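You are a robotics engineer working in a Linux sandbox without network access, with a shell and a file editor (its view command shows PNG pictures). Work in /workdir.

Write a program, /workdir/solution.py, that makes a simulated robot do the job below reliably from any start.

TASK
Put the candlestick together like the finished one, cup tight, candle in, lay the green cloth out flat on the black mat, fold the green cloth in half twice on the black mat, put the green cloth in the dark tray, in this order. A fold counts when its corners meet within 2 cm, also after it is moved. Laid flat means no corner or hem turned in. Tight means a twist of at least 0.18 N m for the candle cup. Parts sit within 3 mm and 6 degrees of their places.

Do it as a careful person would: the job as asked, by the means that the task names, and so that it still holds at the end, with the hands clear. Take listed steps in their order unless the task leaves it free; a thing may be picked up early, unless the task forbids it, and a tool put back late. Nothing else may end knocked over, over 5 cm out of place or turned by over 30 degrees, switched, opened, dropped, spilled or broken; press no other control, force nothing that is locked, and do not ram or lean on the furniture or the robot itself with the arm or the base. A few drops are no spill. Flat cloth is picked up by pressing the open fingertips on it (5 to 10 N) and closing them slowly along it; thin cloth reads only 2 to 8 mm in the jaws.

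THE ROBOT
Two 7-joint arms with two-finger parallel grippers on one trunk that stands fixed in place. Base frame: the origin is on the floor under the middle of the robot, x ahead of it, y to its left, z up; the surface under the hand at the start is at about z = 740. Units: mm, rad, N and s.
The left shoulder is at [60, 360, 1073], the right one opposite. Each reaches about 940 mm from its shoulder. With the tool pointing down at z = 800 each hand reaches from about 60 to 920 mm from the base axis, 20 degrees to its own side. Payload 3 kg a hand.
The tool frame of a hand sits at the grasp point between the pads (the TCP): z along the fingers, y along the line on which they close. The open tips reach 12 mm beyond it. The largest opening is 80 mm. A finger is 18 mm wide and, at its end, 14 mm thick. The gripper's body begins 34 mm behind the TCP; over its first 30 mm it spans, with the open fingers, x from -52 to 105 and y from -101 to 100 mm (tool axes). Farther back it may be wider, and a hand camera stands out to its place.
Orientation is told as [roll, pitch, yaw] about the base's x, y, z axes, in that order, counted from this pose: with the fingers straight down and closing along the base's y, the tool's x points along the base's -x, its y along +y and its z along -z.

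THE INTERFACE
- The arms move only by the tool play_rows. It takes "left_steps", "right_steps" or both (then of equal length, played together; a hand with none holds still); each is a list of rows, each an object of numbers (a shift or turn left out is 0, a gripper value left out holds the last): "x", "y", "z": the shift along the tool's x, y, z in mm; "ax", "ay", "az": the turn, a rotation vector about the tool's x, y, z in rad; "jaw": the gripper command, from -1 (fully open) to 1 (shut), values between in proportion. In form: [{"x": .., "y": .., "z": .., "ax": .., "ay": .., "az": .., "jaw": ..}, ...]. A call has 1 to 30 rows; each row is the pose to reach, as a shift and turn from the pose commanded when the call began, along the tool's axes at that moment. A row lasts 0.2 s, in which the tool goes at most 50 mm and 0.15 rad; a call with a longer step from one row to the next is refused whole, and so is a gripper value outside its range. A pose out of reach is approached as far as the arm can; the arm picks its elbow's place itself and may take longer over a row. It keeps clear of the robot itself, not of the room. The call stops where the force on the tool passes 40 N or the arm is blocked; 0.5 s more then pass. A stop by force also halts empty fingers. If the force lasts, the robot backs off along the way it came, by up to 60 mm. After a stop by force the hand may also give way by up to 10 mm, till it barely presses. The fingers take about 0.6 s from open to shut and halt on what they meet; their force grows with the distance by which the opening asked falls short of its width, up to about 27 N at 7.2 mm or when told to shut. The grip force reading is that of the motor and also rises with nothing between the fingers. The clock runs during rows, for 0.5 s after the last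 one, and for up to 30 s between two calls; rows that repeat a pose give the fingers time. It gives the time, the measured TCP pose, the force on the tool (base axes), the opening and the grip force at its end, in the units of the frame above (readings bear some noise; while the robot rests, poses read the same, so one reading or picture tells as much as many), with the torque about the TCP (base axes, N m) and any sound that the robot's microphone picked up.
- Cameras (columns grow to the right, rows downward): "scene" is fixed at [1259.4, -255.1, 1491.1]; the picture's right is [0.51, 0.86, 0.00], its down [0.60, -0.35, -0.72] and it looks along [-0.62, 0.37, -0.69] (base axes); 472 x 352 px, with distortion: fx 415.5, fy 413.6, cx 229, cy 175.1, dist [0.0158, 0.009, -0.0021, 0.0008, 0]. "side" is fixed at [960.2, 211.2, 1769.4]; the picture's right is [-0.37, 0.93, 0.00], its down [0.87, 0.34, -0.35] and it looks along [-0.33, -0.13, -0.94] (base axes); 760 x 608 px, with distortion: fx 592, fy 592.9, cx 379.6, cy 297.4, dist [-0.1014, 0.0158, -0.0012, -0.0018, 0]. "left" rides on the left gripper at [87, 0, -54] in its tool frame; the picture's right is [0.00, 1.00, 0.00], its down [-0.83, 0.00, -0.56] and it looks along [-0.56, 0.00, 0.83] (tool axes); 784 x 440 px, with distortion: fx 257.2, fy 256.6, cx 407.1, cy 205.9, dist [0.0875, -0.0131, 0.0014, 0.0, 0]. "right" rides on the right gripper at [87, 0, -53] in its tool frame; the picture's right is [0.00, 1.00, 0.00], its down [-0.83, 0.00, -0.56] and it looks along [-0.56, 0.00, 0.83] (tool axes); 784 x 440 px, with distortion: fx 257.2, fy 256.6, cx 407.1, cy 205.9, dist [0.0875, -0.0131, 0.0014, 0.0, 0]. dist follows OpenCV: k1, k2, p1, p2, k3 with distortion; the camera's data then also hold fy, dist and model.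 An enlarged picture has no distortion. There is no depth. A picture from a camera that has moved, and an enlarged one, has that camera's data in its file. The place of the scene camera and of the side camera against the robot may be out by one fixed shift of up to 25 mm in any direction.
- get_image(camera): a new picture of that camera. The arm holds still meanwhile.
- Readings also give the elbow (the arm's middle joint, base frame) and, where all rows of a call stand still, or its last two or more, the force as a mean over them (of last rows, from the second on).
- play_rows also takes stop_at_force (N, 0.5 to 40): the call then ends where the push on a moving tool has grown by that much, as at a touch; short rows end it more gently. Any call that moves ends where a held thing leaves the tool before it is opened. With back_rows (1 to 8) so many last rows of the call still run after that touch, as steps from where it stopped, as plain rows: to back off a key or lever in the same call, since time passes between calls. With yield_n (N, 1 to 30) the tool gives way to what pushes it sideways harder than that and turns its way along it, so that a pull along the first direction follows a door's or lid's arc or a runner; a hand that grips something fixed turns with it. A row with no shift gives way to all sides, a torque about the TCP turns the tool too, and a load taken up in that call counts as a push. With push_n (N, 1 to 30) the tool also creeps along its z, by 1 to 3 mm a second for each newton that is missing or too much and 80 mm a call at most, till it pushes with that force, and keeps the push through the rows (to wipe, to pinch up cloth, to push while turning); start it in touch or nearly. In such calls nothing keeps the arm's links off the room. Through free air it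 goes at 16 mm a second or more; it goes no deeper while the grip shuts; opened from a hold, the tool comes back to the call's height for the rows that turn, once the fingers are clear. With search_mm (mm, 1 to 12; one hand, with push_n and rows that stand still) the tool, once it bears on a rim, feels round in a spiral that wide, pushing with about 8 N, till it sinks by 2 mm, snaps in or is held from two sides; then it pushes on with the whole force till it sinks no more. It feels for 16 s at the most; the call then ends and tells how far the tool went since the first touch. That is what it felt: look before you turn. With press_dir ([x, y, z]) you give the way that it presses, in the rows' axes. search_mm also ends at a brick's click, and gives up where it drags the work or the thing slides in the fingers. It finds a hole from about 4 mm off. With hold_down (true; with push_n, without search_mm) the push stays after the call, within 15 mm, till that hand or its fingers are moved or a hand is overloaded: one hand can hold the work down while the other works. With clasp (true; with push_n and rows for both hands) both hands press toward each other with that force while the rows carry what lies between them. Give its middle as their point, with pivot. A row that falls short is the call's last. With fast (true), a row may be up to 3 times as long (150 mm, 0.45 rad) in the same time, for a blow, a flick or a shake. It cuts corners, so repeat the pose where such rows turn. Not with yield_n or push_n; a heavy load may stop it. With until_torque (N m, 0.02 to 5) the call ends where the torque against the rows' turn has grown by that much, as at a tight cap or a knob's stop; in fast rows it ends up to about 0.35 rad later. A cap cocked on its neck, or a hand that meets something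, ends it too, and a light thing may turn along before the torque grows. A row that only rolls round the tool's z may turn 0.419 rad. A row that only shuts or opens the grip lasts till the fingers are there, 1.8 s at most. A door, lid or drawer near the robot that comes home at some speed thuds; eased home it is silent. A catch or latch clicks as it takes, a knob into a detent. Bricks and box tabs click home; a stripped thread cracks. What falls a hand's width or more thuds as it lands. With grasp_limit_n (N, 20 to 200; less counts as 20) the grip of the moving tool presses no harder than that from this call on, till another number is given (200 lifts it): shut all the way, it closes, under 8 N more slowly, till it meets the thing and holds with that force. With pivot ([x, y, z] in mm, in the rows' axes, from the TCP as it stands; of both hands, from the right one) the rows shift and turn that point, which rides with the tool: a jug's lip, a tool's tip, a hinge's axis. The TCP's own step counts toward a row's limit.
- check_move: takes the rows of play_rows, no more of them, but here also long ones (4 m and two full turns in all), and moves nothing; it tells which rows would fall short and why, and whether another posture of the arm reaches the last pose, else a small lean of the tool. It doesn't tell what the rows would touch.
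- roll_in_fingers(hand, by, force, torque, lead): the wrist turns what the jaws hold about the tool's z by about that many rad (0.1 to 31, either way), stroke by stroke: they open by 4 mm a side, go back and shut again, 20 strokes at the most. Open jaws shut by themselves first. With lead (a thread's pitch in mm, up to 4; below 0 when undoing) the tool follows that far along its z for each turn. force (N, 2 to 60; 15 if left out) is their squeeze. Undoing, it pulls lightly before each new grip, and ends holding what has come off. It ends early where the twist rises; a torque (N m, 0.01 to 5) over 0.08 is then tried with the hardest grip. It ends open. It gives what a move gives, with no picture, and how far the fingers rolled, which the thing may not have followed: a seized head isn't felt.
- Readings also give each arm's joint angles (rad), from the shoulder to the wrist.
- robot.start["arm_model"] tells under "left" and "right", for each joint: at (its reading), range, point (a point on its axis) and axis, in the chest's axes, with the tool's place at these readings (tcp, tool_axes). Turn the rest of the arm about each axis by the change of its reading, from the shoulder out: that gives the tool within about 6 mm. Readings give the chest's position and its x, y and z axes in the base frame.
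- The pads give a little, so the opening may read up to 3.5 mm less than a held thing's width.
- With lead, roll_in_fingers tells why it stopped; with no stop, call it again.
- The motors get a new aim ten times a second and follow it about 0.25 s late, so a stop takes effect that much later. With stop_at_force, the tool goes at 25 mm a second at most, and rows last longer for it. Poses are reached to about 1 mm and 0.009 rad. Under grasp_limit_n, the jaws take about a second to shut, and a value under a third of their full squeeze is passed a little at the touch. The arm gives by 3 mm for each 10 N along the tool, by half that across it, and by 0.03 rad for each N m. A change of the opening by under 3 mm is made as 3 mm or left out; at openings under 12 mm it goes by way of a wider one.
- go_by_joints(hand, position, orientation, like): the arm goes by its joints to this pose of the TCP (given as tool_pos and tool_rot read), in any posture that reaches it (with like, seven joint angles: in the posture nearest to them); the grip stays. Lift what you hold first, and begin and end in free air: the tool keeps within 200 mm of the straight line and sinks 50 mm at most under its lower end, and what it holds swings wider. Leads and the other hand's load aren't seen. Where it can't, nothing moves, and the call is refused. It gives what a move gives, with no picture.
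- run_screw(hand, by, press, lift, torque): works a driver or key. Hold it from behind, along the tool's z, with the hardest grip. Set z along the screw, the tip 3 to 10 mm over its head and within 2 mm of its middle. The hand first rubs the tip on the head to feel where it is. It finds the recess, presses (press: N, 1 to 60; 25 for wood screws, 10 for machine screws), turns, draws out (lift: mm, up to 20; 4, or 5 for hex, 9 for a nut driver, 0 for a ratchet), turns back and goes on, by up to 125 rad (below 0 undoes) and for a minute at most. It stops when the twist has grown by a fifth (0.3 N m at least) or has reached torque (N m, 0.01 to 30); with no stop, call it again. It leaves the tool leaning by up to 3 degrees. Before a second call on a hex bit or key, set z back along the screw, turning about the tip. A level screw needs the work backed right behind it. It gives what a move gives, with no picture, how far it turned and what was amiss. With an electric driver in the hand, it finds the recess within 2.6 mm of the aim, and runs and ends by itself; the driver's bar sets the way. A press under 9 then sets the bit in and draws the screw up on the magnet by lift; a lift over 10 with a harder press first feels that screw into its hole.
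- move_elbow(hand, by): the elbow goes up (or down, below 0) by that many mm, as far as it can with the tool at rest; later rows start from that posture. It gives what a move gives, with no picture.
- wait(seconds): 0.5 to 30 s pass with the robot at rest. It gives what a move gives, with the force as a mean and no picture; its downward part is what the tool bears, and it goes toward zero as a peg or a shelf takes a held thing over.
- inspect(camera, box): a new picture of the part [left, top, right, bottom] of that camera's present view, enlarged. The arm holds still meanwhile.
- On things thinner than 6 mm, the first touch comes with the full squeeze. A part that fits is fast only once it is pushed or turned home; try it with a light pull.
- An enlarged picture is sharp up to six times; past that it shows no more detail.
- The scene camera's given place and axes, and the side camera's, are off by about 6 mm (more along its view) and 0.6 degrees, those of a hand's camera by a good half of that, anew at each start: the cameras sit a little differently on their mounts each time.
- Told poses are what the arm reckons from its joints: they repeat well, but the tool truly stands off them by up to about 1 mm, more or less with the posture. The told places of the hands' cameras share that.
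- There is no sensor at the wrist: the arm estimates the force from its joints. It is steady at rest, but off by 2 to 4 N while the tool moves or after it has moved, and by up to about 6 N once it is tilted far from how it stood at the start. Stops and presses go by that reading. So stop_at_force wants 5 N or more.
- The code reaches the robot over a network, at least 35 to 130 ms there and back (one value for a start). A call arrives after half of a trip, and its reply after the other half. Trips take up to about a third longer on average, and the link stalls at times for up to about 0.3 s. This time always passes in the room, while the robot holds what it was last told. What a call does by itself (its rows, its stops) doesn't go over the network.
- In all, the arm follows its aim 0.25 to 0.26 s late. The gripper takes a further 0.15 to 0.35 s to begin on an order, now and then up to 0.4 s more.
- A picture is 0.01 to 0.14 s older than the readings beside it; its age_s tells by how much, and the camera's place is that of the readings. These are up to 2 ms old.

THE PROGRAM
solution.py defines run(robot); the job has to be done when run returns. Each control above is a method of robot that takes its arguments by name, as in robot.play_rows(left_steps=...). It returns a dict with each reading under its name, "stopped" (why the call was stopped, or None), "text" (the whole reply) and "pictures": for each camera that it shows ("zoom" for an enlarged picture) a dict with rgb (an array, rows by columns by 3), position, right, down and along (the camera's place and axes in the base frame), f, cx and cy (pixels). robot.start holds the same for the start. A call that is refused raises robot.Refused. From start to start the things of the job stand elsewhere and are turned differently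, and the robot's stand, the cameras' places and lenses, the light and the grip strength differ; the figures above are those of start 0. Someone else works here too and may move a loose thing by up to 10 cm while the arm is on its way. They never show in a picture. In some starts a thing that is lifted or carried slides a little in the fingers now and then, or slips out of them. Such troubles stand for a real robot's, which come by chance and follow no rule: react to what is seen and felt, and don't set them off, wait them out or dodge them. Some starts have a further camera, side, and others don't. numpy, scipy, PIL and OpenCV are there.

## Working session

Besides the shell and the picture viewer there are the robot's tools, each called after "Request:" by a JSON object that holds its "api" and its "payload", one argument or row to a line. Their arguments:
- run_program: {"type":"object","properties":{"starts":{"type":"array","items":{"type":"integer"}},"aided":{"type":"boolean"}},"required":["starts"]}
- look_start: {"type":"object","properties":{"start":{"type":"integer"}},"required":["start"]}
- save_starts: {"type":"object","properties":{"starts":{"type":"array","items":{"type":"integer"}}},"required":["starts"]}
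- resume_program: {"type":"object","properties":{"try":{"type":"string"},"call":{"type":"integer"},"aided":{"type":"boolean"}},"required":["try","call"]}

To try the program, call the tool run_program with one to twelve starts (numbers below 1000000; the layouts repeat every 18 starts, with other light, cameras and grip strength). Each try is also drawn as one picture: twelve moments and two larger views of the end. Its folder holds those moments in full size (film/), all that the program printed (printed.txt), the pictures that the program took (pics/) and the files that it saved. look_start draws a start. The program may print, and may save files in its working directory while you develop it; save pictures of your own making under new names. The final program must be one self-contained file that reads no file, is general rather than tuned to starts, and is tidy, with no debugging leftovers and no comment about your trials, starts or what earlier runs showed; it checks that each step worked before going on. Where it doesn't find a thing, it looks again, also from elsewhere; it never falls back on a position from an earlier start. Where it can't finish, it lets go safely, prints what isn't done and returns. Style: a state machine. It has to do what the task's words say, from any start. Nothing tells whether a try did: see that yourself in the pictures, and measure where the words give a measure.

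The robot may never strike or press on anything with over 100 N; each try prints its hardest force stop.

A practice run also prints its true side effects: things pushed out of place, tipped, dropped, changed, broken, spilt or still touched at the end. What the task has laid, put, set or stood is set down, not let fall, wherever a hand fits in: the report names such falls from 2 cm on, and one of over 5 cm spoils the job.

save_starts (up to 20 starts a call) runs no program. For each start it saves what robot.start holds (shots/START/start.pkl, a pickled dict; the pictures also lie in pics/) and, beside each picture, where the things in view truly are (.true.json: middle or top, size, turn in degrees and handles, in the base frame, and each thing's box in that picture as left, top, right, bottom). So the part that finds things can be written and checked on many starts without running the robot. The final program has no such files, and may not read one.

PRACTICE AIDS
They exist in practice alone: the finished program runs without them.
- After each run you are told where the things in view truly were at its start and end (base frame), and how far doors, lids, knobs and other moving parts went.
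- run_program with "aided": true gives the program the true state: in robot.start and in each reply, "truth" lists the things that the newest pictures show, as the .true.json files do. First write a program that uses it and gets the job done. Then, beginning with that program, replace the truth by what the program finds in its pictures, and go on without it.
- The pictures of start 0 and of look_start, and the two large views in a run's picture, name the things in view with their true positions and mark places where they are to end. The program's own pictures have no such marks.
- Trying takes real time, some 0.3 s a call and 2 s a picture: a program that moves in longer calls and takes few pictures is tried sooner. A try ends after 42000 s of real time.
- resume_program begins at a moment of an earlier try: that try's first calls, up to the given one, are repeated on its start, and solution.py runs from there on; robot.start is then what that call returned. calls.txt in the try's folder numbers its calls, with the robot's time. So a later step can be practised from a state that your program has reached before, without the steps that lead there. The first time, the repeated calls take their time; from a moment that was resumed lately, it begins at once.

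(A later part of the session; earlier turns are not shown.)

```bash
cd /workdir; cat src/60_candlestick.py
```

```text
# ---------------------------------------------------------------------------------------------------------------
# The candlestick
# ---------------------------------------------------------------------------------------------------------------

@dataclass
class Grasp:
    pose: Pose
    opening: float
    width: float  # that the fingers should find
    righting: np.ndarray = dataclasses.field(default_factory=lambda: np.zeros(2))  # the lean it can take off a part
    merit: float = 0.0
    room: float = 0.0


class CandlestickWork:
    """Stands the foot clear of the mat and builds on it, all with the right hand."""

    SEAT = {BALL: 28.0, STEM: 54.0, COLLAR: 104.0, PAN: 120.0, CUP: 131.0, CANDLE: 146.0}  # over the table
    LOOK = 215.0  # the TCP's height over the table when it locates a part
    PALM = 31.0  # the rod may reach this far into the hand
    THREAD = 24.0  # the cup turns this far before it begins to get tight
    PRESS = 20.0  # on the cup: it lets the foot stand a twist of 0.3 N m before it turns along
    TWIST = 0.21

    def __init__(self, bench):
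        self.bench, self.arms = bench, bench.arms
        self.stances = {}  # of the foot and the loose parts
        self.stack = []  # what is on the foot
        self.held = None
        self.load = np.zeros((0, 3))  # the held part's rings, in the tool frame
        self.width = 0.0
        self.over_foot = None  # the part that would land on the foot if it slipped now
        self.foot_placed = False
        self.screwed = 0.0
        self.tight = False

    @property
    def hand(self):
        return self.arms.aim["right"]

    def holds(self):
        return abs(self.arms.width("right") - self.width) < 3.0

    def check_hold(self):
        if self.held and not self.holds():
            raise Setback("the " + self.held.name + " slipped out of the fingers")

    def move(self, *poses, **options):
        stopped = self.arms.move("right", *poses, **options)
        self.check_hold()
        if stopped:
            raise Setback("the right hand was stopped")

    # Where the parts are -----------------------------------------------------------------------------------------

    def shape(self, part):
        """The foot's outline takes in the brass that is on it."""
        steps = list(part.profile)
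        for upper in [upper for upper in self.stack if part is FOOT and upper.colour is brass]:
            raised = [(self.SEAT[upper] + height, radius) for height, radius in upper.profile]
            steps += [step for step in raised if step[0] >= steps[-1][0] and step != steps[-1]]
        return dataclasses.replace(part, profile=tuple(steps))

    def note(self, part, place, lean=(0.0, 0.0)):
        """Keep a part's stance, and the room that it takes up."""
        stance = self.stances[part] = Stance(self.shape(part), self.bench.spot(place), lean)
        if stance.tilt:
            top = stance.points[..., 2].max() - self.bench.table_z
            heights = np.linspace(0.2, 0.8, math.ceil(part.height / 15.0)) * part.height
            self.bench.standing[part.name] = [(stance.on_axis(height)[:2], part.radius + 2.0, top) for height in heights]
            return
        profile = stance.part.profile
        cylinders = [(max(low[1], high[1]), high[0]) for low, high in zip(profile, profile[1:])]
        if part is FOOT:
            cylinders += [(ROD_RADIUS, ROD_TOP)] + [(CANDLE.radius, self.SEAT[CANDLE] + WICK_TOP)] * (CANDLE in self.stack)
        if part is CANDLE:
            cylinders.append((2.0, WICK_TOP))
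        self.bench.standing[part.name] = [(stance.place, radius, top) for radius, top in cylinders
                                          if not any(wider >= radius and taller > top for wider, taller in cylinders)]

    def forget(self, part):
        self.stances.pop(part, None)
        self.bench.standing.pop(part.name, None)

    def find(self):
        """Look for the foot and the loose parts, also from other places if need be."""
        wanted = {self.shape(part): part for part in PARTS if part not in self.stack}
        for shift in ((0.0, 0.0), (0.0, 130.0), (-30.0, -60.0)):
            found = find_parts(self.bench.look_beside_mat(shift), list(wanted), self.bench.table_z)
            for shape, stance in found.items():
                self.note(wanted[shape], stance.place, stance.lean)
            missing = [part for shape, part in wanted.items() if shape not in found]
            if not missing:
                self.over_foot = None
                return
        if missing != [self.over_foot]:
            raise Setback("not to be seen: " + ", ".join(part.name for part in missing))
        self.seat(self.over_foot)

    def sight(self, part, reach, any_way_up=False):
        """Locate a part in an enlarged picture from where the hand is.  Tells how far off it was."""
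        stance = self.stances[part]
        view = self.arms.zoom("right", stance.points.reshape(-1, 1, 3) + (reach + 5.0) * SQUARE)
        fit, seen = (locate_any_way_up([view], stance.part, stance.spot, reach) if any_way_up
                     else locate([view], stance, reach))
        if fit < 0.45:
            raise Setback("the " + part.name + " is not where it was")
        self.note(part, seen.place, seen.lean)
        return norm(seen.place - stance.place)

    def sight_from_above(self, part, pose):
        for _ in range(3):
            before = self.stances[part].place
            self.travel(pose)
            if self.sight(part, 14.0, True) < 5.0:
                return
            pose = pose.moved(at(self.stances[part].place - before, 0.0))
        raise Setback("the " + part.name + " does not stay in its place")

    def true_up_camera(self):
        """Seen from opposite sides the foot must be in one place: that tells the camera's error at this range."""
        views = []
        here = Pose(self.stances[FOOT].spot + self.LOOK * UP, self.hand.yaw)
        turned = [here.turned(turn) for turn in (-math.pi, math.pi, -2.5, 2.5)]
        for pose in (here, max(turned, key=lambda pose: yaw_allowed("right", pose))):
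            self.sight_from_above(FOOT, pose)
            views.append((self.stances[FOOT].place, self.arms.pose("right").axes))
        (first, first_axes), (second, second_axes) = views
        error = np.linalg.solve((first_axes - second_axes)[:2, :2], first - second)
        if norm(error) < 3.0:
            shift = at(second_axes[:2, :2] @ error, 0.0)
            self.arms.camera_error["right"][:3] -= self.arms.lens("right").told_axes.T @ shift
            self.note(FOOT, second - shift[:2])

    # Choosing a grasp --------------------------------------------------------------------------------------------

    def leaning_poses(self, point, ahead, tilts, opening):
        """Poses that lean one way and close level on a point, raised a little if the table demands it."""
        ground = self.bench.spot(point)[2]
        highest = max(point[2], ground + 10.0) + 7.5
        low = heading("right", point) + YAW_RANGE["right"][0]
        for flip, tilt in itertools.product((0.0, math.pi), tilts):
            pose = Pose(point, low + (ahead + flip - low) % (2 * math.pi), tilt * way(ahead))
            pose = pose.at_height(max(point[2], self.bench.resting(pose, opening, ground, 1.2).point[2]))
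            if pose.point[2] < highest and yaw_allowed("right", pose) and reach_left("right", pose) >= 0.0:
                yield pose

    def standing_grasps(self, stance):
        """From straight above if the arm reaches that far, else leaning outward as little as may be."""
        part, out = stance.part, heading("right", stance.place)
        point = stance.on_axis(part.grip)
        poses = [Pose(point, out + turn) for turn in np.arange(*YAW_RANGE["right"], 0.17)]
        if reach_left("right", poses[0]) < 6.0:
            poses = [pose.moved(at(-4.0 * pose.lean, 0.0)) for turn in (0.0, -0.2, 0.2, -0.45, 0.45)
                     for pose in self.leaning_poses(point, out + turn, np.arange(0.1, 0.82, 0.05), 40.0)]
        return [Grasp(pose, part.width + spare, part.width, merit=0.2 * spare + 6.0 * min(pose.axes[2, 0], 0.0)
                      - (0.5 * norm(pose.lean) or 0.8 * abs(pose.yaw - self.hand.yaw)))
                for pose in poses for spare in (20.0, 12.0)]

    def fallen_grasps(self, stance):
        """Best across the axis and leaning toward the bottom, for then the hand can right the part by leaning back."""
        part, bottom = stance.part, angle_of(stance.lean)
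        height, width = part.waist
        if stance.tilt > 3.0:
            ways = [(angle, height, width, 0.0, True) for angle in np.arange(0.0, 6.2, 0.39)]
        else:
            ways = [(bottom + back + skew, height, width, skew, not skew and (part.reversible or not back))
                    for back in (0.0, math.pi) for skew in (0.0, -0.4, 0.4, -0.75, 0.75)]
            ways += [(bottom + side, part.height / 2, part.height, 0.2, False)
                     for side in (-ON_SIDE, ON_SIDE) if part.height < 60.0]
        grasps = []
        for ahead, height, width, skew, rights in ways:
            opening = min(width + 16.0 + 0.6 * part.height * abs(skew), 80.0)
            tilts = (0.0, 0.2, 0.4, 0.6, 0.8) + (0.44, 0.47, 0.5, 0.53, 0.56, 0.7, 0.85) * rights
            for pose in self.leaning_poses(stance.on_axis(height), ahead, tilts, opening):
                turn = self.righting(stance, pose, way(ahead), opening) if rights else 0.0
                merit = 9.0 * turn - 6.0 * abs(skew) - max(norm(pose.lean), turn - norm(pose.lean))
                grasps.append(Grasp(pose, opening, width, turn * way(ahead), merit))
        return grasps

    def righting(self, stance, pose, ahead, opening):
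        """How much of a quarter turn the hand can give a part and still set it down; nought if too little."""
        load = (stance.points - pose.point) @ pose.axes
        for turn in np.arange(min(stance.tilt, ON_SIDE), ON_SIDE - stance.part.slack - 0.01, -0.04):
            after = Pose(np.zeros(3), pose.yaw, pose.lean - turn * ahead)
            if self.bench.resting(after, opening, after.place(load)[..., 2].min(), 1.0).point[2] <= 0.0:
                return turn
        return 0.0

    def grasps(self, stance, ignore=()):
        """The grasps of a part, best first: with room all round."""
        grasps = self.fallen_grasps(stance) if stance.tilt else self.standing_grasps(stance)
        for grasp in grasps:
            grasp.room = self.bench.room_for("right", grasp.pose, grasp.opening, (stance.part.name, *ignore))
            grasp.merit += (min(grasp.room, 14.0) - 30.0 * (grasp.room < 4.0)
                            + 0.3 * min(reach_left("right", grasp.pose), 10.0))
        if not grasps:
            raise Setback("the " + stance.part.name + " is out of reach")
        return sorted(grasps, key=lambda grasp: -grasp.merit)

    # Moving the parts --------------------------------------------------------------------------------------------

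    def travel(self, goal, opening=None):
        """Up, across and down to a pose, no higher than is needed to keep the hand and its load clear of things."""
        bench, start = self.bench, self.hand
        width = max(self.arms.width("right"), opening or 0.0)
        load = self.load.reshape(-1, 3)[::2]
        count = math.ceil(max(norm((goal.point - start.point)[:2]) / 25.0, start.angle_to(goal) / 0.25)) + 1
        level = max(start.point[2], goal.point[2])
        for z in [*np.arange(level, bench.table_z + bench.CRUISE, 25.0), max(level, bench.table_z + bench.CRUISE)]:
            across = [start.blend(goal, share).at_height(z) for share in np.linspace(0.0, 1.0, count + 1)]
            swept = (np.r_[hand_points(pose, width), forearm_points("right", pose), pose.place(load)] for pose in across)
            if all(bench.room(points) >= 12.0 and points[:, 2].min() > bench.table_z + 10.0 for points in swept):
                break
        step = 32.0 if self.held else 40.0
        path = [drawn_in("right", pose.at_height(z), 0.0) for pose in (start, goal)] + [goal]
        if abs(goal.yaw - start.yaw) > 0.6 and norm(path[1].point - path[0].point) < 8.0:
            self.move(path.pop(0), step=step, width=opening)
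            self.arms.roll("right", goal.yaw - self.hand.yaw)
        moves = [pose for before, pose in zip([self.hand] + path, path)
                 if norm(pose.point - before.point) + pose.angle_to(before) > 1e-3]
        if moves:
            self.move(*moves, step=step, width=opening)

    def choose_grasp(self, part):
        for grasp in self.grasps(self.stances[part])[:12]:
            above = grasp.pose.moved(UP * 60.0)
            if grasp.room >= 2.0 and (not self.stances[part].tilt or self.arms.can_follow({"right": [above, grasp.pose]})):
                return grasp
        raise Setback("there is no room to grasp the " + part.name)

    def look_pose(self, part, grasp):
        """From where the camera sees a part well, on the way to a grasp."""
        pose, table_z = grasp.pose, self.bench.table_z
        upright = Pose(at(pose.point, table_z + self.LOOK), pose.yaw)
        if reach_left("right", upright) > 6.0:
            return upright
        return pose.at_height(table_z + self.bench.CRUISE).moved(at(-250.0 * pose.lean, 0.0))

    def pick(self, part):
        """Look at the part from above and once more from close by, then take it."""
        arms = self.arms
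        before, grasp = self.stances[part], self.choose_grasp(part)
        arms.jaws(grasp.opening, "right")
        self.sight_from_above(part, self.look_pose(part, grasp))
        stance = self.stances[part]
        if stance.tilt or before.tilt or norm(stance.place - before.place) > 3.0:
            grasp = self.choose_grasp(part)
        else:
            grasp.pose = grasp.pose.moved(stance.spot - before.spot)
        top = stance.points[..., 2].max() if stance.tilt else stance.spot[2] + {FOOT: ROD_TOP, CANDLE: WICK_TOP}.get(part, part.height)
        self.travel(grasp.pose.at_height(self.hand.point[2]), grasp.opening)
        self.move(grasp.pose.at_height(top + TIP + 12.0))
        if self.sight(part, 8.0) > 4.5:
            raise Setback("the " + part.name + " was moved")
        arms.move("right", grasp.pose, step=5.0, stop_at_force=9.0)
        if self.hand.point[2] > grasp.pose.point[2] + 2.5:
            raise Setback("the fingers came down on something")
        if not grasp.pose.lean.any() and not stance.tilt:
            arms.centre("right", np.zeros(3), stance.place)
        arms.jaws(0.0, "right", grasp_limit_n=200.0)
        self.width = arms.width("right")
        if not -4.0 < self.width - grasp.width < (18.0 if stance.tilt else 4.0):
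            self.let_go(grasp.opening)
            raise Setback("the fingers missed the " + part.name)
        pose = arms.pose("right")
        gripped = stance.on_axis(part.waist[0] if stance.tilt else part.grip)
        self.held, self.load = part, (stance.points - pose.point) @ pose.axes
        self.load[..., 1] -= pose.axes[:, 1] @ (gripped - pose.point)
        self.forget(part)
        self.move(self.hand.moved(UP * 12.0), step=12.0)
        return grasp

    def over(self, place, height, pose=None):
        """The pose, turned like a given one or the present one, that has the held part at a height over a place."""
        low, high = heading("right", place) + np.array(YAW_RANGE["right"])
        pose = pose or self.hand.swung(np.clip(self.hand.yaw, low - 0.05, high + 0.05) - self.hand.yaw)
        points = self.load @ pose.axes.T
        return pose.to(self.bench.spot(place) + height * UP - at(points.mean((0, 1)), points[..., 2].min()))

    def let_go(self, opening):
        self.arms.jaws(opening, "right")
        self.held, self.load = None, np.zeros((0, 3))
        self.arms.move("right", self.hand.moved(UP * 30.0), step=15.0)
        self.move(self.hand.at_height(max(self.hand.point[2] + 20.0, self.bench.table_z + self.LOOK)))

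    def lean_of_load(self, pose):
        """The held part's lean, were the hand in this pose."""
        bottom = unit(pose.axes @ (self.load[0] - self.load[-1]).mean(0))
        bottom *= -1.0 if self.held.reversible and bottom[2] > 0.7 else 1.0
        tilt = math.acos(np.clip(-bottom[2], -1.0, 1.0))
        nearest = min((0.0, *self.held.falls), key=lambda rest: abs(rest - tilt) - 0.2 * (rest == 0.0))
        return nearest * way(angle_of(bottom))

    def ways_down(self, turned, fallen, suits, wish, enough):
        """Places for the held part and poses of the hand that fit there, best first."""
        bench, part = self.bench, self.held
        radius = max(part.radius, part.height / 2) + 15.0 if fallen else part.radius
        swings = [turned.swung(angle) for angle in sorted(np.arange(-4.8, 4.9, 0.4), key=abs)] if fallen else [None]
        tried = np.zeros((0, 2))
        for place in bench.free_places(radius, wish, enough):
            near = 480.0 < norm(place - SHOULDER["right"][:2]) < 775.0
            if not near or np.any(np.linalg.norm(tried - place, axis=1) < 18.0) or not suits(place):
                continue
            tried = np.r_[tried, [place]]
            for pose in (self.over(place, 0.0, swing) for swing in swings):
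                outward = pose.lean @ way(heading("right", place)) >= 0.5 * norm(pose.lean) - 0.3
                if (outward and (yaw_allowed("right", pose) or not fallen) and reach_left("right", pose) >= 5.0
                        and bench.room_for("right", pose, min(self.width + 18.0, 80.0)) >= 10.0):
                    yield place, pose

    def set_down(self, righting=(0.0, 0.0), suits=lambda place: True, wish=None, enough=45.0):
        """Put the held part down where it can be grasped well, having turned it toward upright as told."""
        part, arms = self.held, self.arms
        shoulder = SHOULDER["right"][:2]
        turned = Pose(self.hand.point, self.hand.yaw, self.hand.lean - righting)
        fallen = bool(norm(righting) or self.lean_of_load(turned).any())
        if wish is None:
            wish = shoulder + (640.0 if fallen else 700.0) * unit(self.hand.point[:2] - shoulder)

        def will_do(place, pose):
            stance = Stance(part, self.bench.spot(place), self.lean_of_load(pose))
            grasp = self.grasps(stance)[0]
            return (grasp.room >= 10.0 and (not stance.tilt or grasp.righting.any())
                    and (not fallen or arms.can_follow({"right": [pose.moved(UP * 60.0), pose]})))

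        options = list(itertools.islice(self.ways_down(turned, fallen, suits, wish, enough), 60))
        if not options:
            raise Setback("there is no free place for the " + part.name)
        place, pose = next((option for option in options if will_do(*option)), options[0])
        self.travel(self.over(place, 14.0, pose))
        arms.move("right", self.over(place, 4.0), step=5.0, stop_at_force=9.0)
        arms.move("right", self.over(place, -1.5), step=1.5, stop_at_force=6.0)
        self.note(part, arms.pose("right").place(self.load).mean((0, 1)), self.lean_of_load(self.hand))
        self.let_go(min(self.width + 18.0, 80.0))
        if fallen:
            self.find()

    def clear_way(self, part):
        """Move aside a part that leaves no room to grasp this one."""
        stance = self.stances[part]
        if self.grasps(stance)[0].room >= 4.0:
            return
        for other in [other for other in self.stances if other not in (part, FOOT)]:
            grasp = self.grasps(stance, (other.name,))[0]
            if grasp.room >= 4.0:
                taken = KDTree(hand_points(grasp.pose, grasp.opening)[:, :2])
                self.set_down(self.pick(other).righting, lambda place: taken.query(place)[0] > other.radius + 30.0)
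                return

    def take(self, part):
        """Get a part upright into the upright hand, fetching it nearer and righting it first if need be."""
        for _ in range(6):
            self.clear_way(part)
            grasp = self.pick(part)
            if not grasp.pose.lean.any() and not self.lean_of_load(self.hand).any():
                return
            self.set_down(grasp.righting)
        raise Setback("the " + part.name + " could not be taken upright")

    def put_back(self):
        """After a setback: what the hand still holds is put on the table."""
        if self.held and self.holds():
            self.bench.rise("right")
            self.set_down()
        self.held, self.load = None, np.zeros((0, 3))
        self.arms.jaws(min(self.arms.width("right") + 16.0, 80.0), "right")
        self.bench.rise("right")

    # Building ----------------------------------------------------------------------------------------------------

    def suits_foot(self, place, room=15.0):
        """Whether the finished candlestick would be out of the way of the work on the mat, with room round it."""
        bench = self.bench
        poses = [Pose(at(place, bench.table_z + 140.0), yaw) for yaw in np.arange(0.0, 6.2, 0.7)]
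        return (bench.mat.outside(place) > 155.0 + 5.0 * room and place[1] < bench.mat.centre[1]
                and all(bench.room_for("right", pose, 50.0, (FOOT.name,)) >= room for pose in poses))

    def foot_stands_clear(self):
        """Once the collar is on, the foot cannot be carried by its rod any more and has to do where it is."""
        return self.foot_placed and (COLLAR in self.stack or self.suits_foot(self.stances[FOOT].place, 4.0))

    def stand_foot(self):
        self.take(FOOT)
        self.set_down(suits=self.suits_foot, wish=self.bench.mat.centre + [-150.0, -480.0], enough=20.0)
        self.true_up_camera()
        self.foot_placed = True

    def bottom(self):
        """How high the held part's bottom is over the foot's."""
        return self.arms.pose("right").place(self.load[0].mean(0))[2] - self.stances[FOOT].spot[2]

    def lower(self, entry, end, deep):
        """Lower the held part onto the rod or into the cup, feeling for the way in where it stays on the rim."""
        arms, self.over_foot = self.arms, self.held
        self.sight_from_above(FOOT, self.over(self.stances[FOOT].place, max(self.LOOK - self.held.grip, entry + 20.0)))
        place = self.stances[FOOT].place
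        self.move(self.over(place, entry + 10.0), step=30.0)
        arms.centre("right", self.load[0].mean(0), place)
        if self.sight(FOOT, 6.0) > 3.5:
            raise Setback("the foot was moved")
        self.note(FOOT, place)
        for feeling in ({}, {}, {"search_mm": 5.0}, {"search_mm": 5.0}):
            arms.move("right", self.hand.moved(UP * (end - self.bottom())), step=4.0, stop_at_force=7.0)
            self.check_hold()
            if self.bottom() < deep:
                return
            arms.play({"right": [self.hand] * 2}, push_n=7.0, **feeling)
        raise Setback("the " + self.held.name + " did not go in")

    def seat(self, part):
        """From now on the part belongs to the foot."""
        self.forget(part)
        self.stack.append(part)
        self.held = self.over_foot = None
        self.note(FOOT, self.stances[FOOT].place)

    def thread(self, part):
        """Slide a part down the rod as far as the hand can follow it."""
        self.take(part)
        end = max(self.SEAT[part] - 2.0, ROD_TOP - self.PALM - part.grip)
        self.lower(ROD_TOP, end, min(end + 12.0, ROD_TOP - 11.0))
        self.seat(part)
        self.let_go(part.width + 18.0)

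    def yaw_range(self):
        return heading("right", self.stances[FOOT].place) + np.array(YAW_RANGE["right"])

    def set_on_cup(self):
        """Set the cup on the rod's thread and give it a first turn."""
        self.take(CUP)
        self.travel(Pose(self.stances[FOOT].spot + self.LOOK * UP, self.yaw_range()[1]))
        self.lower(ROD_TOP, self.SEAT[CUP] - 2.0, ROD_TOP - 3.5)
        self.seat(CUP)
        self.turn_cup(2 * math.pi, self.PRESS)
        self.let_go(CUP.width + 18.0)

    def grip_cup(self):
        """Take the cup anew, with the wrist wound back."""
        arms, high = self.arms, self.yaw_range()[1]
        arms.jaws(CUP.width + 20.0, "right")
        self.sight_from_above(FOOT, Pose(self.stances[FOOT].spot + self.LOOK * UP, high))
        self.move(Pose(self.stances[FOOT].spot + (self.SEAT[CUP] + CUP.grip + 2.0) * UP, high), step=15.0)
        arms.centre("right", np.zeros(3), self.stances[FOOT].place)
        arms.jaws(0.0, "right")
        if abs(arms.width("right") - CUP.width) > 4.0:
            raise Setback("the fingers missed the cup")

    def turn_cup(self, angle, press):
        """Turn the cup under pressure, no farther than the wrist goes."""
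        arms, before = self.arms, self.hand.yaw
        if arms.force("right")[2] < press - 6.0:
            arms.play({"right": [self.hand] * 4}, push_n=press)
        arms.roll("right", max(-angle, self.yaw_range()[0] - before), 0.3, push_n=press)
        self.screwed += before - self.hand.yaw

    def twist_cup(self):
        """Turn the cup on in small steps under pressure.  Tells whether the twist shows it to be tight."""
        lowest = self.stances[FOOT].spot[2] + self.SEAT[CUP] + CUP.grip - 8.0
        twists = []
        while self.hand.yaw > self.yaw_range()[0] + 0.2 and self.hand.point[2] > lowest:
            self.turn_cup(0.2, self.PRESS)
            twists.append(self.arms.twist("right"))
            if len(twists) >= 5 and np.mean(twists[-5:]) > self.TWIST:
                return True
        return len(twists) >= 3 and np.mean(twists[-3:]) > self.TWIST

    def tighten_cup(self):
        for _ in range(12):
            self.grip_cup()
            if self.screwed < self.THREAD - 0.5:
                self.turn_cup(self.THREAD - self.screwed, 6.0)
            else:
                self.tight = self.twist_cup()
            self.let_go(CUP.width + 20.0)
            if self.tight:
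                return
        raise Setback("the cup does not get tight")

    def put_in_candle(self):
        self.take(CANDLE)
        self.lower(self.SEAT[CUP] + CUP.height, self.SEAT[CANDLE] - 2.0, self.SEAT[CANDLE] + 10.0)
        self.arms.play({"right": [self.hand] * 6}, push_n=15.0)
        self.seat(CANDLE)
        self.let_go(CANDLE.width + 18.0)

    def check_candle(self):
        """The candle must be seen standing on the foot's axis, as deep as the cup lets it."""
        hidden = self.SEAT[CUP] + CUP.height - self.SEAT[CANDLE]
        profile = tuple((max(height - hidden, 0.0), radius) for height, radius in CANDLE.profile)
        for yaw in (self.hand.yaw, 0.0, 1.5):
            self.sight_from_above(FOOT, Pose(self.stances[FOOT].spot + self.bench.CRUISE * UP, yaw))
            seated = Stance(dataclasses.replace(CANDLE, profile=profile),
                            self.stances[FOOT].spot + (self.SEAT[CANDLE] + hidden) * UP)
            fit, seen = locate([self.arms.zoom("right", seated.points.reshape(-1, 1, 3) + 12.0 * SQUARE)], seated, 8.0)
            if fit > 0.4 and norm(seen.place - seated.place) < 4.5:
                return
        self.over_foot = self.stack.pop()
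        raise Setback("the candle does not stand in the cup")
```

```bash
cd /workdir; cat src/20_arms.py src/50_bench.py
```

```text
# ---------------------------------------------------------------------------------------------------------------
# The arms
# ---------------------------------------------------------------------------------------------------------------

class Arms:
    """Moves the hands through poses given in the base frame, and takes pictures."""

    ROWS_PER_CALL = 30
    TURN_PER_ROW = 0.135
    ROLL_PER_ROW = 0.38

    def __init__(self, robot):
        self.robot = robot
        self.reading = robot.start
        self.fell_short = False
        self.camera_error = {hand: np.zeros(6) for hand in HANDS}
        self.aim = {hand: self.pose(hand) for hand in HANDS}
        self.unsure = dict.fromkeys(HANDS, False)

    def pose(self, hand):
        """The measured pose; the last joint tells how far the wrist is wound up."""
        point = self.reading[hand + "_tool_pos"]
        axes = Rotation.from_euler("xyz", self.reading[hand + "_tool_rot"]).as_matrix() @ FINGERS_DOWN
        wound = self.reading[hand + "_joint angles"][6]
        return Pose.from_axes(point, axes, heading(hand, point) + (wound if hand == "left" else -wound))

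    def width(self, hand):
        return self.reading[hand + "_width"]

    def force(self, hand):
        return np.array(self.reading[hand + "_ft_force"], float)

    def twist(self, hand):
        return self.reading[hand + "_torque"][2]

    def row(self, hand, pose, width):
        start = self.aim[hand]
        shift = start.axes.T @ (pose.point - start.point)
        turn = Rotation.from_matrix(start.axes.T @ pose.axes).as_rotvec()
        if norm(pose.lean - start.lean) < 1e-9:
            turn = np.array([0.0, 0.0, start.yaw - pose.yaw])
        elif abs(pose.yaw - start.yaw) > math.pi:
            turn *= 1 - 2 * math.pi / norm(turn)
        row = dict(zip(("x", "y", "z", "ax", "ay", "az"), map(float, np.r_[shift, turn])))
        if width is not None:
            row["jaw"] = float(np.clip(1 - width / 40, -1, 1))
        return row

    def play(self, poses, widths=None, **options):
        """One call: for each hand a list of poses, one to a row, and maybe one of openings.  Tells why it stopped."""
        steps = {hand + "_steps": [self.row(hand, pose, widths[hand][i] if widths else None)
                                   for i, pose in enumerate(rows)] for hand, rows in poses.items()}
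        before = dict(self.aim)
        self.reading = self.robot.play_rows(**steps, **options)
        stopped = self.reading["stopped"]
        self.fell_short = "out of reach" in self.reading["text"]
        for hand, rows in poses.items():
            self.track_aim(hand, [before[hand]] + rows, stopped, "push_n" in options)
        return stopped

    def track_aim(self, hand, rows, stopped, pushed):
        """Rows count from the commanded pose, which is not told: follow it from the rows and the readings.

        A push leaves it deeper than the hand is; by how much shows after the next move through free air."""
        measured = self.pose(hand)
        free = norm(self.force(hand)) < 7.0
        if stopped or pushed or self.fell_short:
            self.aim[hand], self.unsure[hand] = measured, pushed and not stopped
        elif self.unsure[hand] and free and norm(rows[-1].point - rows[0].point) > 10.0:
            self.aim[hand], self.unsure[hand] = measured, False
        else:
            astray = norm(measured.point - rows[-1].point) > 4.0 or rows[-1].angle_to(measured) > 0.05
            self.aim[hand] = rows[-1].blend(measured, free * (0.6 if astray else 0.25))

    def follow(self, paths, step=40.0, width=None, rest=0, **options):
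        """Go through waypoints, both hands in step.  Tells why it stopped, or None."""
        rows = {hand: [] for hand in paths}
        here = {hand: self.aim[hand] for hand in paths}
        for leg in zip(*paths.values()):
            goals = dict(zip(paths, leg))
            count = max(self.rows_needed(here[hand], goals[hand], step) for hand in paths)
            for hand in paths:
                rows[hand] += [here[hand].blend(goals[hand], (i + 1) / count) for i in range(count)]
            here = goals
        rows = {hand: poses + poses[-1:] * rest for hand, poses in rows.items()}
        total = len(next(iter(rows.values())))
        first = 0
        while first < total:
            last = self.end_of_call(rows, first, total)
            part = {hand: poses[first:last] for hand, poses in rows.items()}
            widths = None if width is None else {hand: [width] * (last - first) for hand in paths}
            if any(self.rows_needed(self.aim[hand], part[hand][0], 46.0, 0.148) > 1 for hand in paths):
                stopped = self.follow({hand: part[hand][:1] for hand in paths}, min(step, 30.0), width, **options)
                last = first + 1
            else:
                stopped = self.play(part, widths, **options)
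            if stopped:
                return stopped
            first = last
        return None

    def rows_needed(self, start, goal, step, turn=TURN_PER_ROW):
        only_rolls = norm(goal.point - start.point) < 1e-6 and norm(goal.lean - start.lean) < 1e-9
        turns = start.angle_to(goal) / (self.ROLL_PER_ROW + 1e-6 if only_rolls else turn)
        return max(1, math.ceil(max(norm(goal.point - start.point) / step, turns) - 1e-6))

    def end_of_call(self, rows, first, total):
        """A call takes 30 rows and well under half a turn."""
        last = first + 1
        while last < min(total, first + self.ROWS_PER_CALL) and all(
                self.aim[hand].angle_to(poses[last]) < 2.9 for hand, poses in rows.items()):
            last += 1
        return last

    def can_follow(self, paths):
        """Whether the robot reckons that it can go through these waypoints."""
        rows = {hand: [] for hand in paths}
        here = {hand: self.aim[hand] for hand in paths}
        for leg in zip(*paths.values()):
            goals = dict(zip(paths, leg))
            count = max(self.rows_needed(here[hand], goals[hand], 600.0, 1.2) for hand in paths)
            for hand in paths:
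                rows[hand] += [self.row(hand, here[hand].blend(goals[hand], (i + 1) / count), None)
                               for i in range(count)]
            here = goals
        try:
            reply = self.robot.check_move(**{hand + "_steps": steps for hand, steps in rows.items()})
        except self.robot.Refused:
            return False
        return "would fall short" not in reply["text"]

    def move(self, hand, *poses, **options):
        return self.follow({hand: poses}, **options)

    def roll(self, hand, angle, per_row=ROLL_PER_ROW, **options):
        """Turn a hand about its own axis, in one call."""
        count = max(1, math.ceil(abs(angle) / per_row))
        return self.play({hand: [self.aim[hand].turned(angle * (k + 1) / count) for k in range(count)]}, **options)

    def centre(self, hand, offset, xy):
        """Bring a point that rides with the tool over a place, going by the readings."""
        for _ in range(3):
            miss = xy - self.pose(hand).place(offset)[:2]
            if norm(miss) > 0.45:
                self.move(hand, self.aim[hand].moved(at(0.85 * miss, 0.0)))

    def jaws(self, width, *hands, **options):
        """Open or shut the jaws; a call that ends early, as when soft things give, is repeated."""
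        for _ in range(4):
            if not self.play({hand: [self.aim[hand]] for hand in hands}, {hand: [width] for hand in hands}, **options):
                return

    def wait(self, seconds):
        self.reading = self.robot.wait(seconds=seconds)

    def view(self, picture, camera):
        view = View(picture, camera).correct(self.camera_error[camera])
        for hand in HANDS:
            solids = hand_skin(4 * round(self.width(hand) / 4))
            for points in solids[:3] if hand == camera else solids:
                view.paint(view.hidden, self.pose(hand).place(points))
        margin = 2 * int(view.focal[0] / 60) + 1
        view.hidden = cv2.dilate(view.hidden, np.ones((margin, margin), np.uint8))
        return view

    def look(self, camera):
        return self.view(self.robot.get_image(camera=camera)["pictures"][camera], camera)

    def lens(self, hand):
        """The hand's camera as it stands now, without a new picture."""
        start = self.robot.start
        view = View(start["pictures"][hand], hand)
        axes = Rotation.from_euler("xyz", start[hand + "_tool_rot"]).as_matrix() @ FINGERS_DOWN
        pose = self.pose(hand)
        view.told_position = pose.place(axes.T @ (view.told_position - start[hand + "_tool_pos"]))
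        view.told_axes = pose.axes @ axes.T @ view.told_axes
        return view.correct(self.camera_error[hand])

    def zoom(self, hand, points):
        """An enlarged picture from the hand's camera that takes in these points."""
        lens = self.lens(hand)
        pixels = np.clip(lens.project(points).reshape(-1, 2), 0, lens.size)
        low, high = pixels.min(0), pixels.max(0)
        size = lens.size * np.clip(np.max((high - low) / lens.size), 1 / 6, 0.95)
        corner = np.clip((low + high - size) / 2, 0, lens.size - size)
        box = [int(v) for v in np.r_[corner, corner + size]]
        return self.view(self.robot.inspect(camera=hand, box=box)["pictures"]["zoom"], hand)


# ---------------------------------------------------------------------------------------------------------------
# Keeping clear of things
# ---------------------------------------------------------------------------------------------------------------

def hand_points(pose, opening, solids=slice(None)):
    return pose.place(np.concatenate(hand_skin(4 * math.ceil(opening / 4))[solids]))


def forearm_points(hand, pose):
    """The underside of the wrist and of the forearm, with the elbow up."""
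    wrist = wrist_of(hand, pose)
    span = min(norm(wrist - SHOULDER[hand]), ARM_SPAN)
    line = unit(wrist - SHOULDER[hand])
    along = (UPPER_ARM ** 2 - FOREARM ** 2 + span ** 2) / (2 * span)
    elbow = SHOULDER[hand] + along * line + math.sqrt(max(UPPER_ARM ** 2 - along ** 2, 0)) * unit(UP - line[2] * line)
    spine = np.r_[np.linspace(pose.point - WRIST_BACK * pose.axes[:, 2], wrist, 5), np.linspace(wrist, elbow, 16)]
    aside = at(left_of(unit(line[:2])), 0.0)
    rib = np.array([88.0 * math.cos(a) * aside - 64.0 * math.sin(a) * UP for a in np.linspace(0, math.pi, 11)])
    return (spine[:, None] + rib).reshape(-1, 3)


def gap_between_hands(poses, opening):
    left, right = (hand_points(poses[hand], opening)[::2] for hand in HANDS)
    return min(float(KDTree(left).query(right, distance_upper_bound=60.0)[0].min()), 60.0)


class Bench:
    """What is known of the table, and how the hands get about above it."""

    CRUISE = 320.0  # over the table: above all that stands within reach

    def __init__(self, robot):
        self.arms = Arms(robot)
        self.table_z = TABLE_GUESS
        self.mat = self.tray = None
        self.grid = Grid((400, -750), (1150, 850), 5.0)
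        self.top = np.ones(self.grid.shape, bool)  # where the table is
        self.heights = np.zeros(self.grid.shape)  # of the things that are not to be moved
        self.padded = []  # the same and the tray's rim, with ever wider margins
        self.standing = {}  # the job's things, each as upright cylinders: (place, radius, height)

    @property
    def mat_z(self):
        return self.table_z + MAT_THICKNESS

    def spot(self, place):
        """The point of the table top, the mat or the tray's floor at a place."""
        if self.tray.outside(place) < 0:
            return at(place, self.table_z + TRAY_FLOOR)
        return at(place, self.mat_z if self.mat.outside(place) < 0 else self.table_z)

    def room(self, points, ignore=()):
        """The least distance from these points to the things on the table, up to 30 mm."""
        height = points[:, 2] - self.table_z
        least = 30.0
        for margin, heights in self.padded:
            if np.any(height < self.grid.lookup(heights, points, -99.0)):
                least = margin - 5.0
                break
        for name, cylinders in self.standing.items():
            for place, radius, top in () if name in ignore else cylinders:
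                aside, above = np.linalg.norm(points[:, :2] - place, axis=1) - radius, height - top
                distance = np.hypot(np.maximum(aside, 0), np.maximum(above, 0)) + np.minimum(np.maximum(aside, above), 0)
                least = min(least, float(distance.min()))
        return least

    def note_tray(self, tray):
        self.tray, outside = tray, tray.outside(self.grid.xy)
        heights = np.where((outside < 2.5) & (outside > -7.5), TRAY_RIM, self.heights)
        self.padded = [(margin, np.where(tall > 0, tall + margin, -99.0)) for margin in (0.0, 5.0, 10.0, 20.0, 30.0)
                       for tall in [cv2.dilate(heights, disc(margin / self.grid.cell))]]

    def room_for(self, hand, pose, opening, ignore=()):
        return self.room(np.r_[hand_points(pose, opening), forearm_points(hand, pose)], ignore)

    def free_places(self, radius, wish, enough, ignore=()):
        """Places on the bare table for a round thing, best first: with enough room round it, and near a wish."""
        bare = self.top & (self.padded[0][1] < 0) & (self.mat.outside(self.grid.xy) > 0)
        room = (ndimage.distance_transform_edt(bare) - 0.5) * self.grid.cell
        for name, cylinders in self.standing.items():
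            for place, wide, _ in () if name in ignore else cylinders:
                room = np.minimum(room, np.linalg.norm(self.grid.xy - place, axis=-1) - wide)
        places, room = self.grid.xy[room > radius + 4.0], room[room > radius + 4.0] - radius
        return places[np.argsort(0.05 * np.linalg.norm(places - wish, axis=1) - np.minimum(room, enough))]

    def resting(self, pose, opening, z, hover=0.0):
        """The pose raised or lowered till the fingertips hover over a plane, the rest of the hand clear of it."""
        tips = hand_points(pose, opening, slice(2))[:, 2].min() - z - hover
        body = hand_points(pose, opening, slice(2, None))[:, 2].min() - z - 6.0
        return pose.moved(-UP * min(tips, body))

    def aloft(self, hand, point, yaw):
        pose = within_reach(hand, at(point, self.table_z + self.CRUISE), yaw, most=1.0)
        if pose is None:
            raise Setback("a place is out of reach")
        return pose

    def rise(self, *hands):
        """Straight up to cruising height."""
        low = [hand for hand in hands if self.arms.aim[hand].point[2] < self.table_z + self.CRUISE - 15.0]
        paths = {}
        for hand in low:
            here = self.arms.aim[hand]
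            top = here.at_height(self.table_z + self.CRUISE)
            paths[hand] = [drawn_in(hand, here.blend(top, 0.4)), drawn_in(hand, top, 10.0)]
        if paths:
            self.arms.follow(paths, step=44.0)

    def parking(self, hand, yaw=None):
        side = 310.0 if hand == "left" else -390.0
        middle = 90.0 if self.mat is None else self.mat.centre[1]
        return Pose((530.0, middle + side, self.table_z + self.CRUISE), self.arms.aim[hand].yaw if yaw is None else yaw)

    def park(self, *hands):
        self.rise(*hands)
        away = [hand for hand in hands if norm(self.arms.aim[hand].point - self.parking(hand).point) > 20.0]
        paths = {}
        for hand in away:
            spot = self.parking(hand)
            low, high = heading(hand, spot.point) + np.array(YAW_RANGE[hand])
            paths[hand] = [self.parking(hand, np.clip(spot.yaw, low, high))]
        if paths:
            self.arms.follow(paths, step=44.0)

    def cruise(self, hand, pose, **options):
        """Up, and across to a pose at cruising height; wide turns are made on the spot, where they go faster."""
        self.rise(hand)
        here = self.arms.aim[hand]
        turn = pose.yaw - here.yaw
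        on_the_way = max(norm(pose.point - here.point) / 44.0 * Arms.TURN_PER_ROW - norm(pose.lean - here.lean), 0.3)
        first = here.turned(turn - math.copysign(on_the_way, turn))
        path = [first, pose] if abs(turn) > on_the_way + 0.5 and yaw_allowed(hand, first) else [pose]
        if self.arms.move(hand, *path, step=44.0, **options):
            raise Setback("the " + hand + " hand was stopped on its way")

    def overhead(self, hand, point, height=400.0):
        """The pose from which the hand's camera looks straight down on a point."""
        for lean in np.arange(0.4, 0.75, 0.05):
            pose = Pose(np.zeros(3), math.pi if hand == "right" else -math.pi, (lean, 0.0))
            pose = pose.to(at(point, self.table_z + height) - pose.place([87.0, 0.0, -54.0]))
            if reach_left(hand, pose) > 8.0:
                return pose
        return self.overhead(hand, point - 20.0 * way(heading(hand, point)), height)

    def looks_from(self, hand, poses):
        self.park(*(other for other in HANDS if other != hand))
        views = []
        for pose in poses:
            self.cruise(hand, pose, width=80.0)
            views.append(self.arms.look(hand))
        return views

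    def look_beside_mat(self, shift):
        """Views from all round of the table on the right of the mat."""
        middle = self.mat.centre + shift
        poses = [self.aloft("right", middle + offset, yaw) for offset, yaw in
                 (((-10, -150), -1.2), ((-130, -130), 0.0), ((-130, -360), 0.0), ((-90, -650), 1.4))]
        return self.looks_from("right", poses + [self.overhead("right", middle + [30, -310], 385.0)])

    def find_mat(self):
        views = [self.arms.look(hand) for hand in HANDS]
        for hand, yaw in itertools.product(HANDS, (0.0, -0.9, 0.9)):
            self.mat = find_mat(views, self.table_z)
            if self.mat:
                return views
            views += self.looks_from(hand, [self.parking(hand, yaw)])
        raise Setback("the black mat is not to be seen")

    def touch_mat(self, views):
        """Feel the table's height, on a part of the mat that is in plain view."""
        arms, grid = self.arms, self.grid
        bare = seen_as(lambda view: black(view) & ~cloth_pixels(view), views, grid, self.mat_z)
        room = grid.cell * ndimage.distance_transform_edt(bare & (self.mat.outside(grid.xy) < 0))
        merit = np.minimum(room, 40.0) - 0.02 * np.linalg.norm(grid.xy - self.mat.place([-140.0, -40.0]), axis=-1)
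        spot = grid.xy[np.unravel_index(np.argmax(merit), grid.shape)]
        touching = Pose(at(spot, self.mat_z + TIP), -1.1)
        self.cruise("right", self.aloft("right", spot, touching.yaw), width=0.0)
        arms.move("right", touching.moved(UP * 25.0))
        stopped = arms.move("right", touching.moved(-UP * 20.0), step=3.0, stop_at_force=8.0)
        felt = arms.pose("right").point[2] - TIP - MAT_THICKNESS
        self.rise("right")
        if not stopped:
            raise Setback("the table was not felt")
        self.table_z = felt

    def survey(self, shift):
        """Find the mat, the tray and all that stands about, and how the cameras sit.  Gives the parts' stances."""
        self.rise(*HANDS)
        views = self.find_mat()
        middle = self.mat.centre + shift
        views += self.looks_from("left", [self.overhead("left", middle + [-15, 40]),
                                          self.aloft("left", middle + [-150, 300], 0.0)])
        self.park("left")
        self.touch_mat(views)
        beside = self.look_beside_mat(shift)
        views += beside + self.looks_from("right", [self.overhead("right", middle + [-15, -20]),
                                                    self.aloft("right", middle + [-20, -170], 1.57)])
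        self.mat, self.arms.camera_error = fit_mat_and_cameras(views, self.mat, self.table_z)
        tray = find_tray(views, self.table_z)
        if tray is None:
            raise Setback("the dark tray is not to be seen")
        self.top, heights = map_table(views, self.mat, self.grid, self.table_z)
        parts = find_parts(beside, PARTS, self.table_z)
        for part, stance in parts.items():
            heights[np.linalg.norm(self.grid.xy - stance.place, axis=-1) < part.radius + 16.0] = 0.0
        heights[tray.outside(self.grid.xy) < 15.0] = 0.0
        self.heights = np.where(heights > 180.0, 280.0, heights)
        self.note_tray(tray)
        return parts

    def check_tray(self):
        """See from where the left hand is whether the tray is still in its place, and follow it if not."""
        seen = find_tray([self.arms.look("left")], self.table_z)
        if seen is None or norm(seen.centre - self.tray.centre) > 15.0:
            above = self.overhead("left", (seen or self.tray).centre)
            self.note_tray(find_tray(self.looks_from("left", [above]), self.table_z) or self.tray)
```

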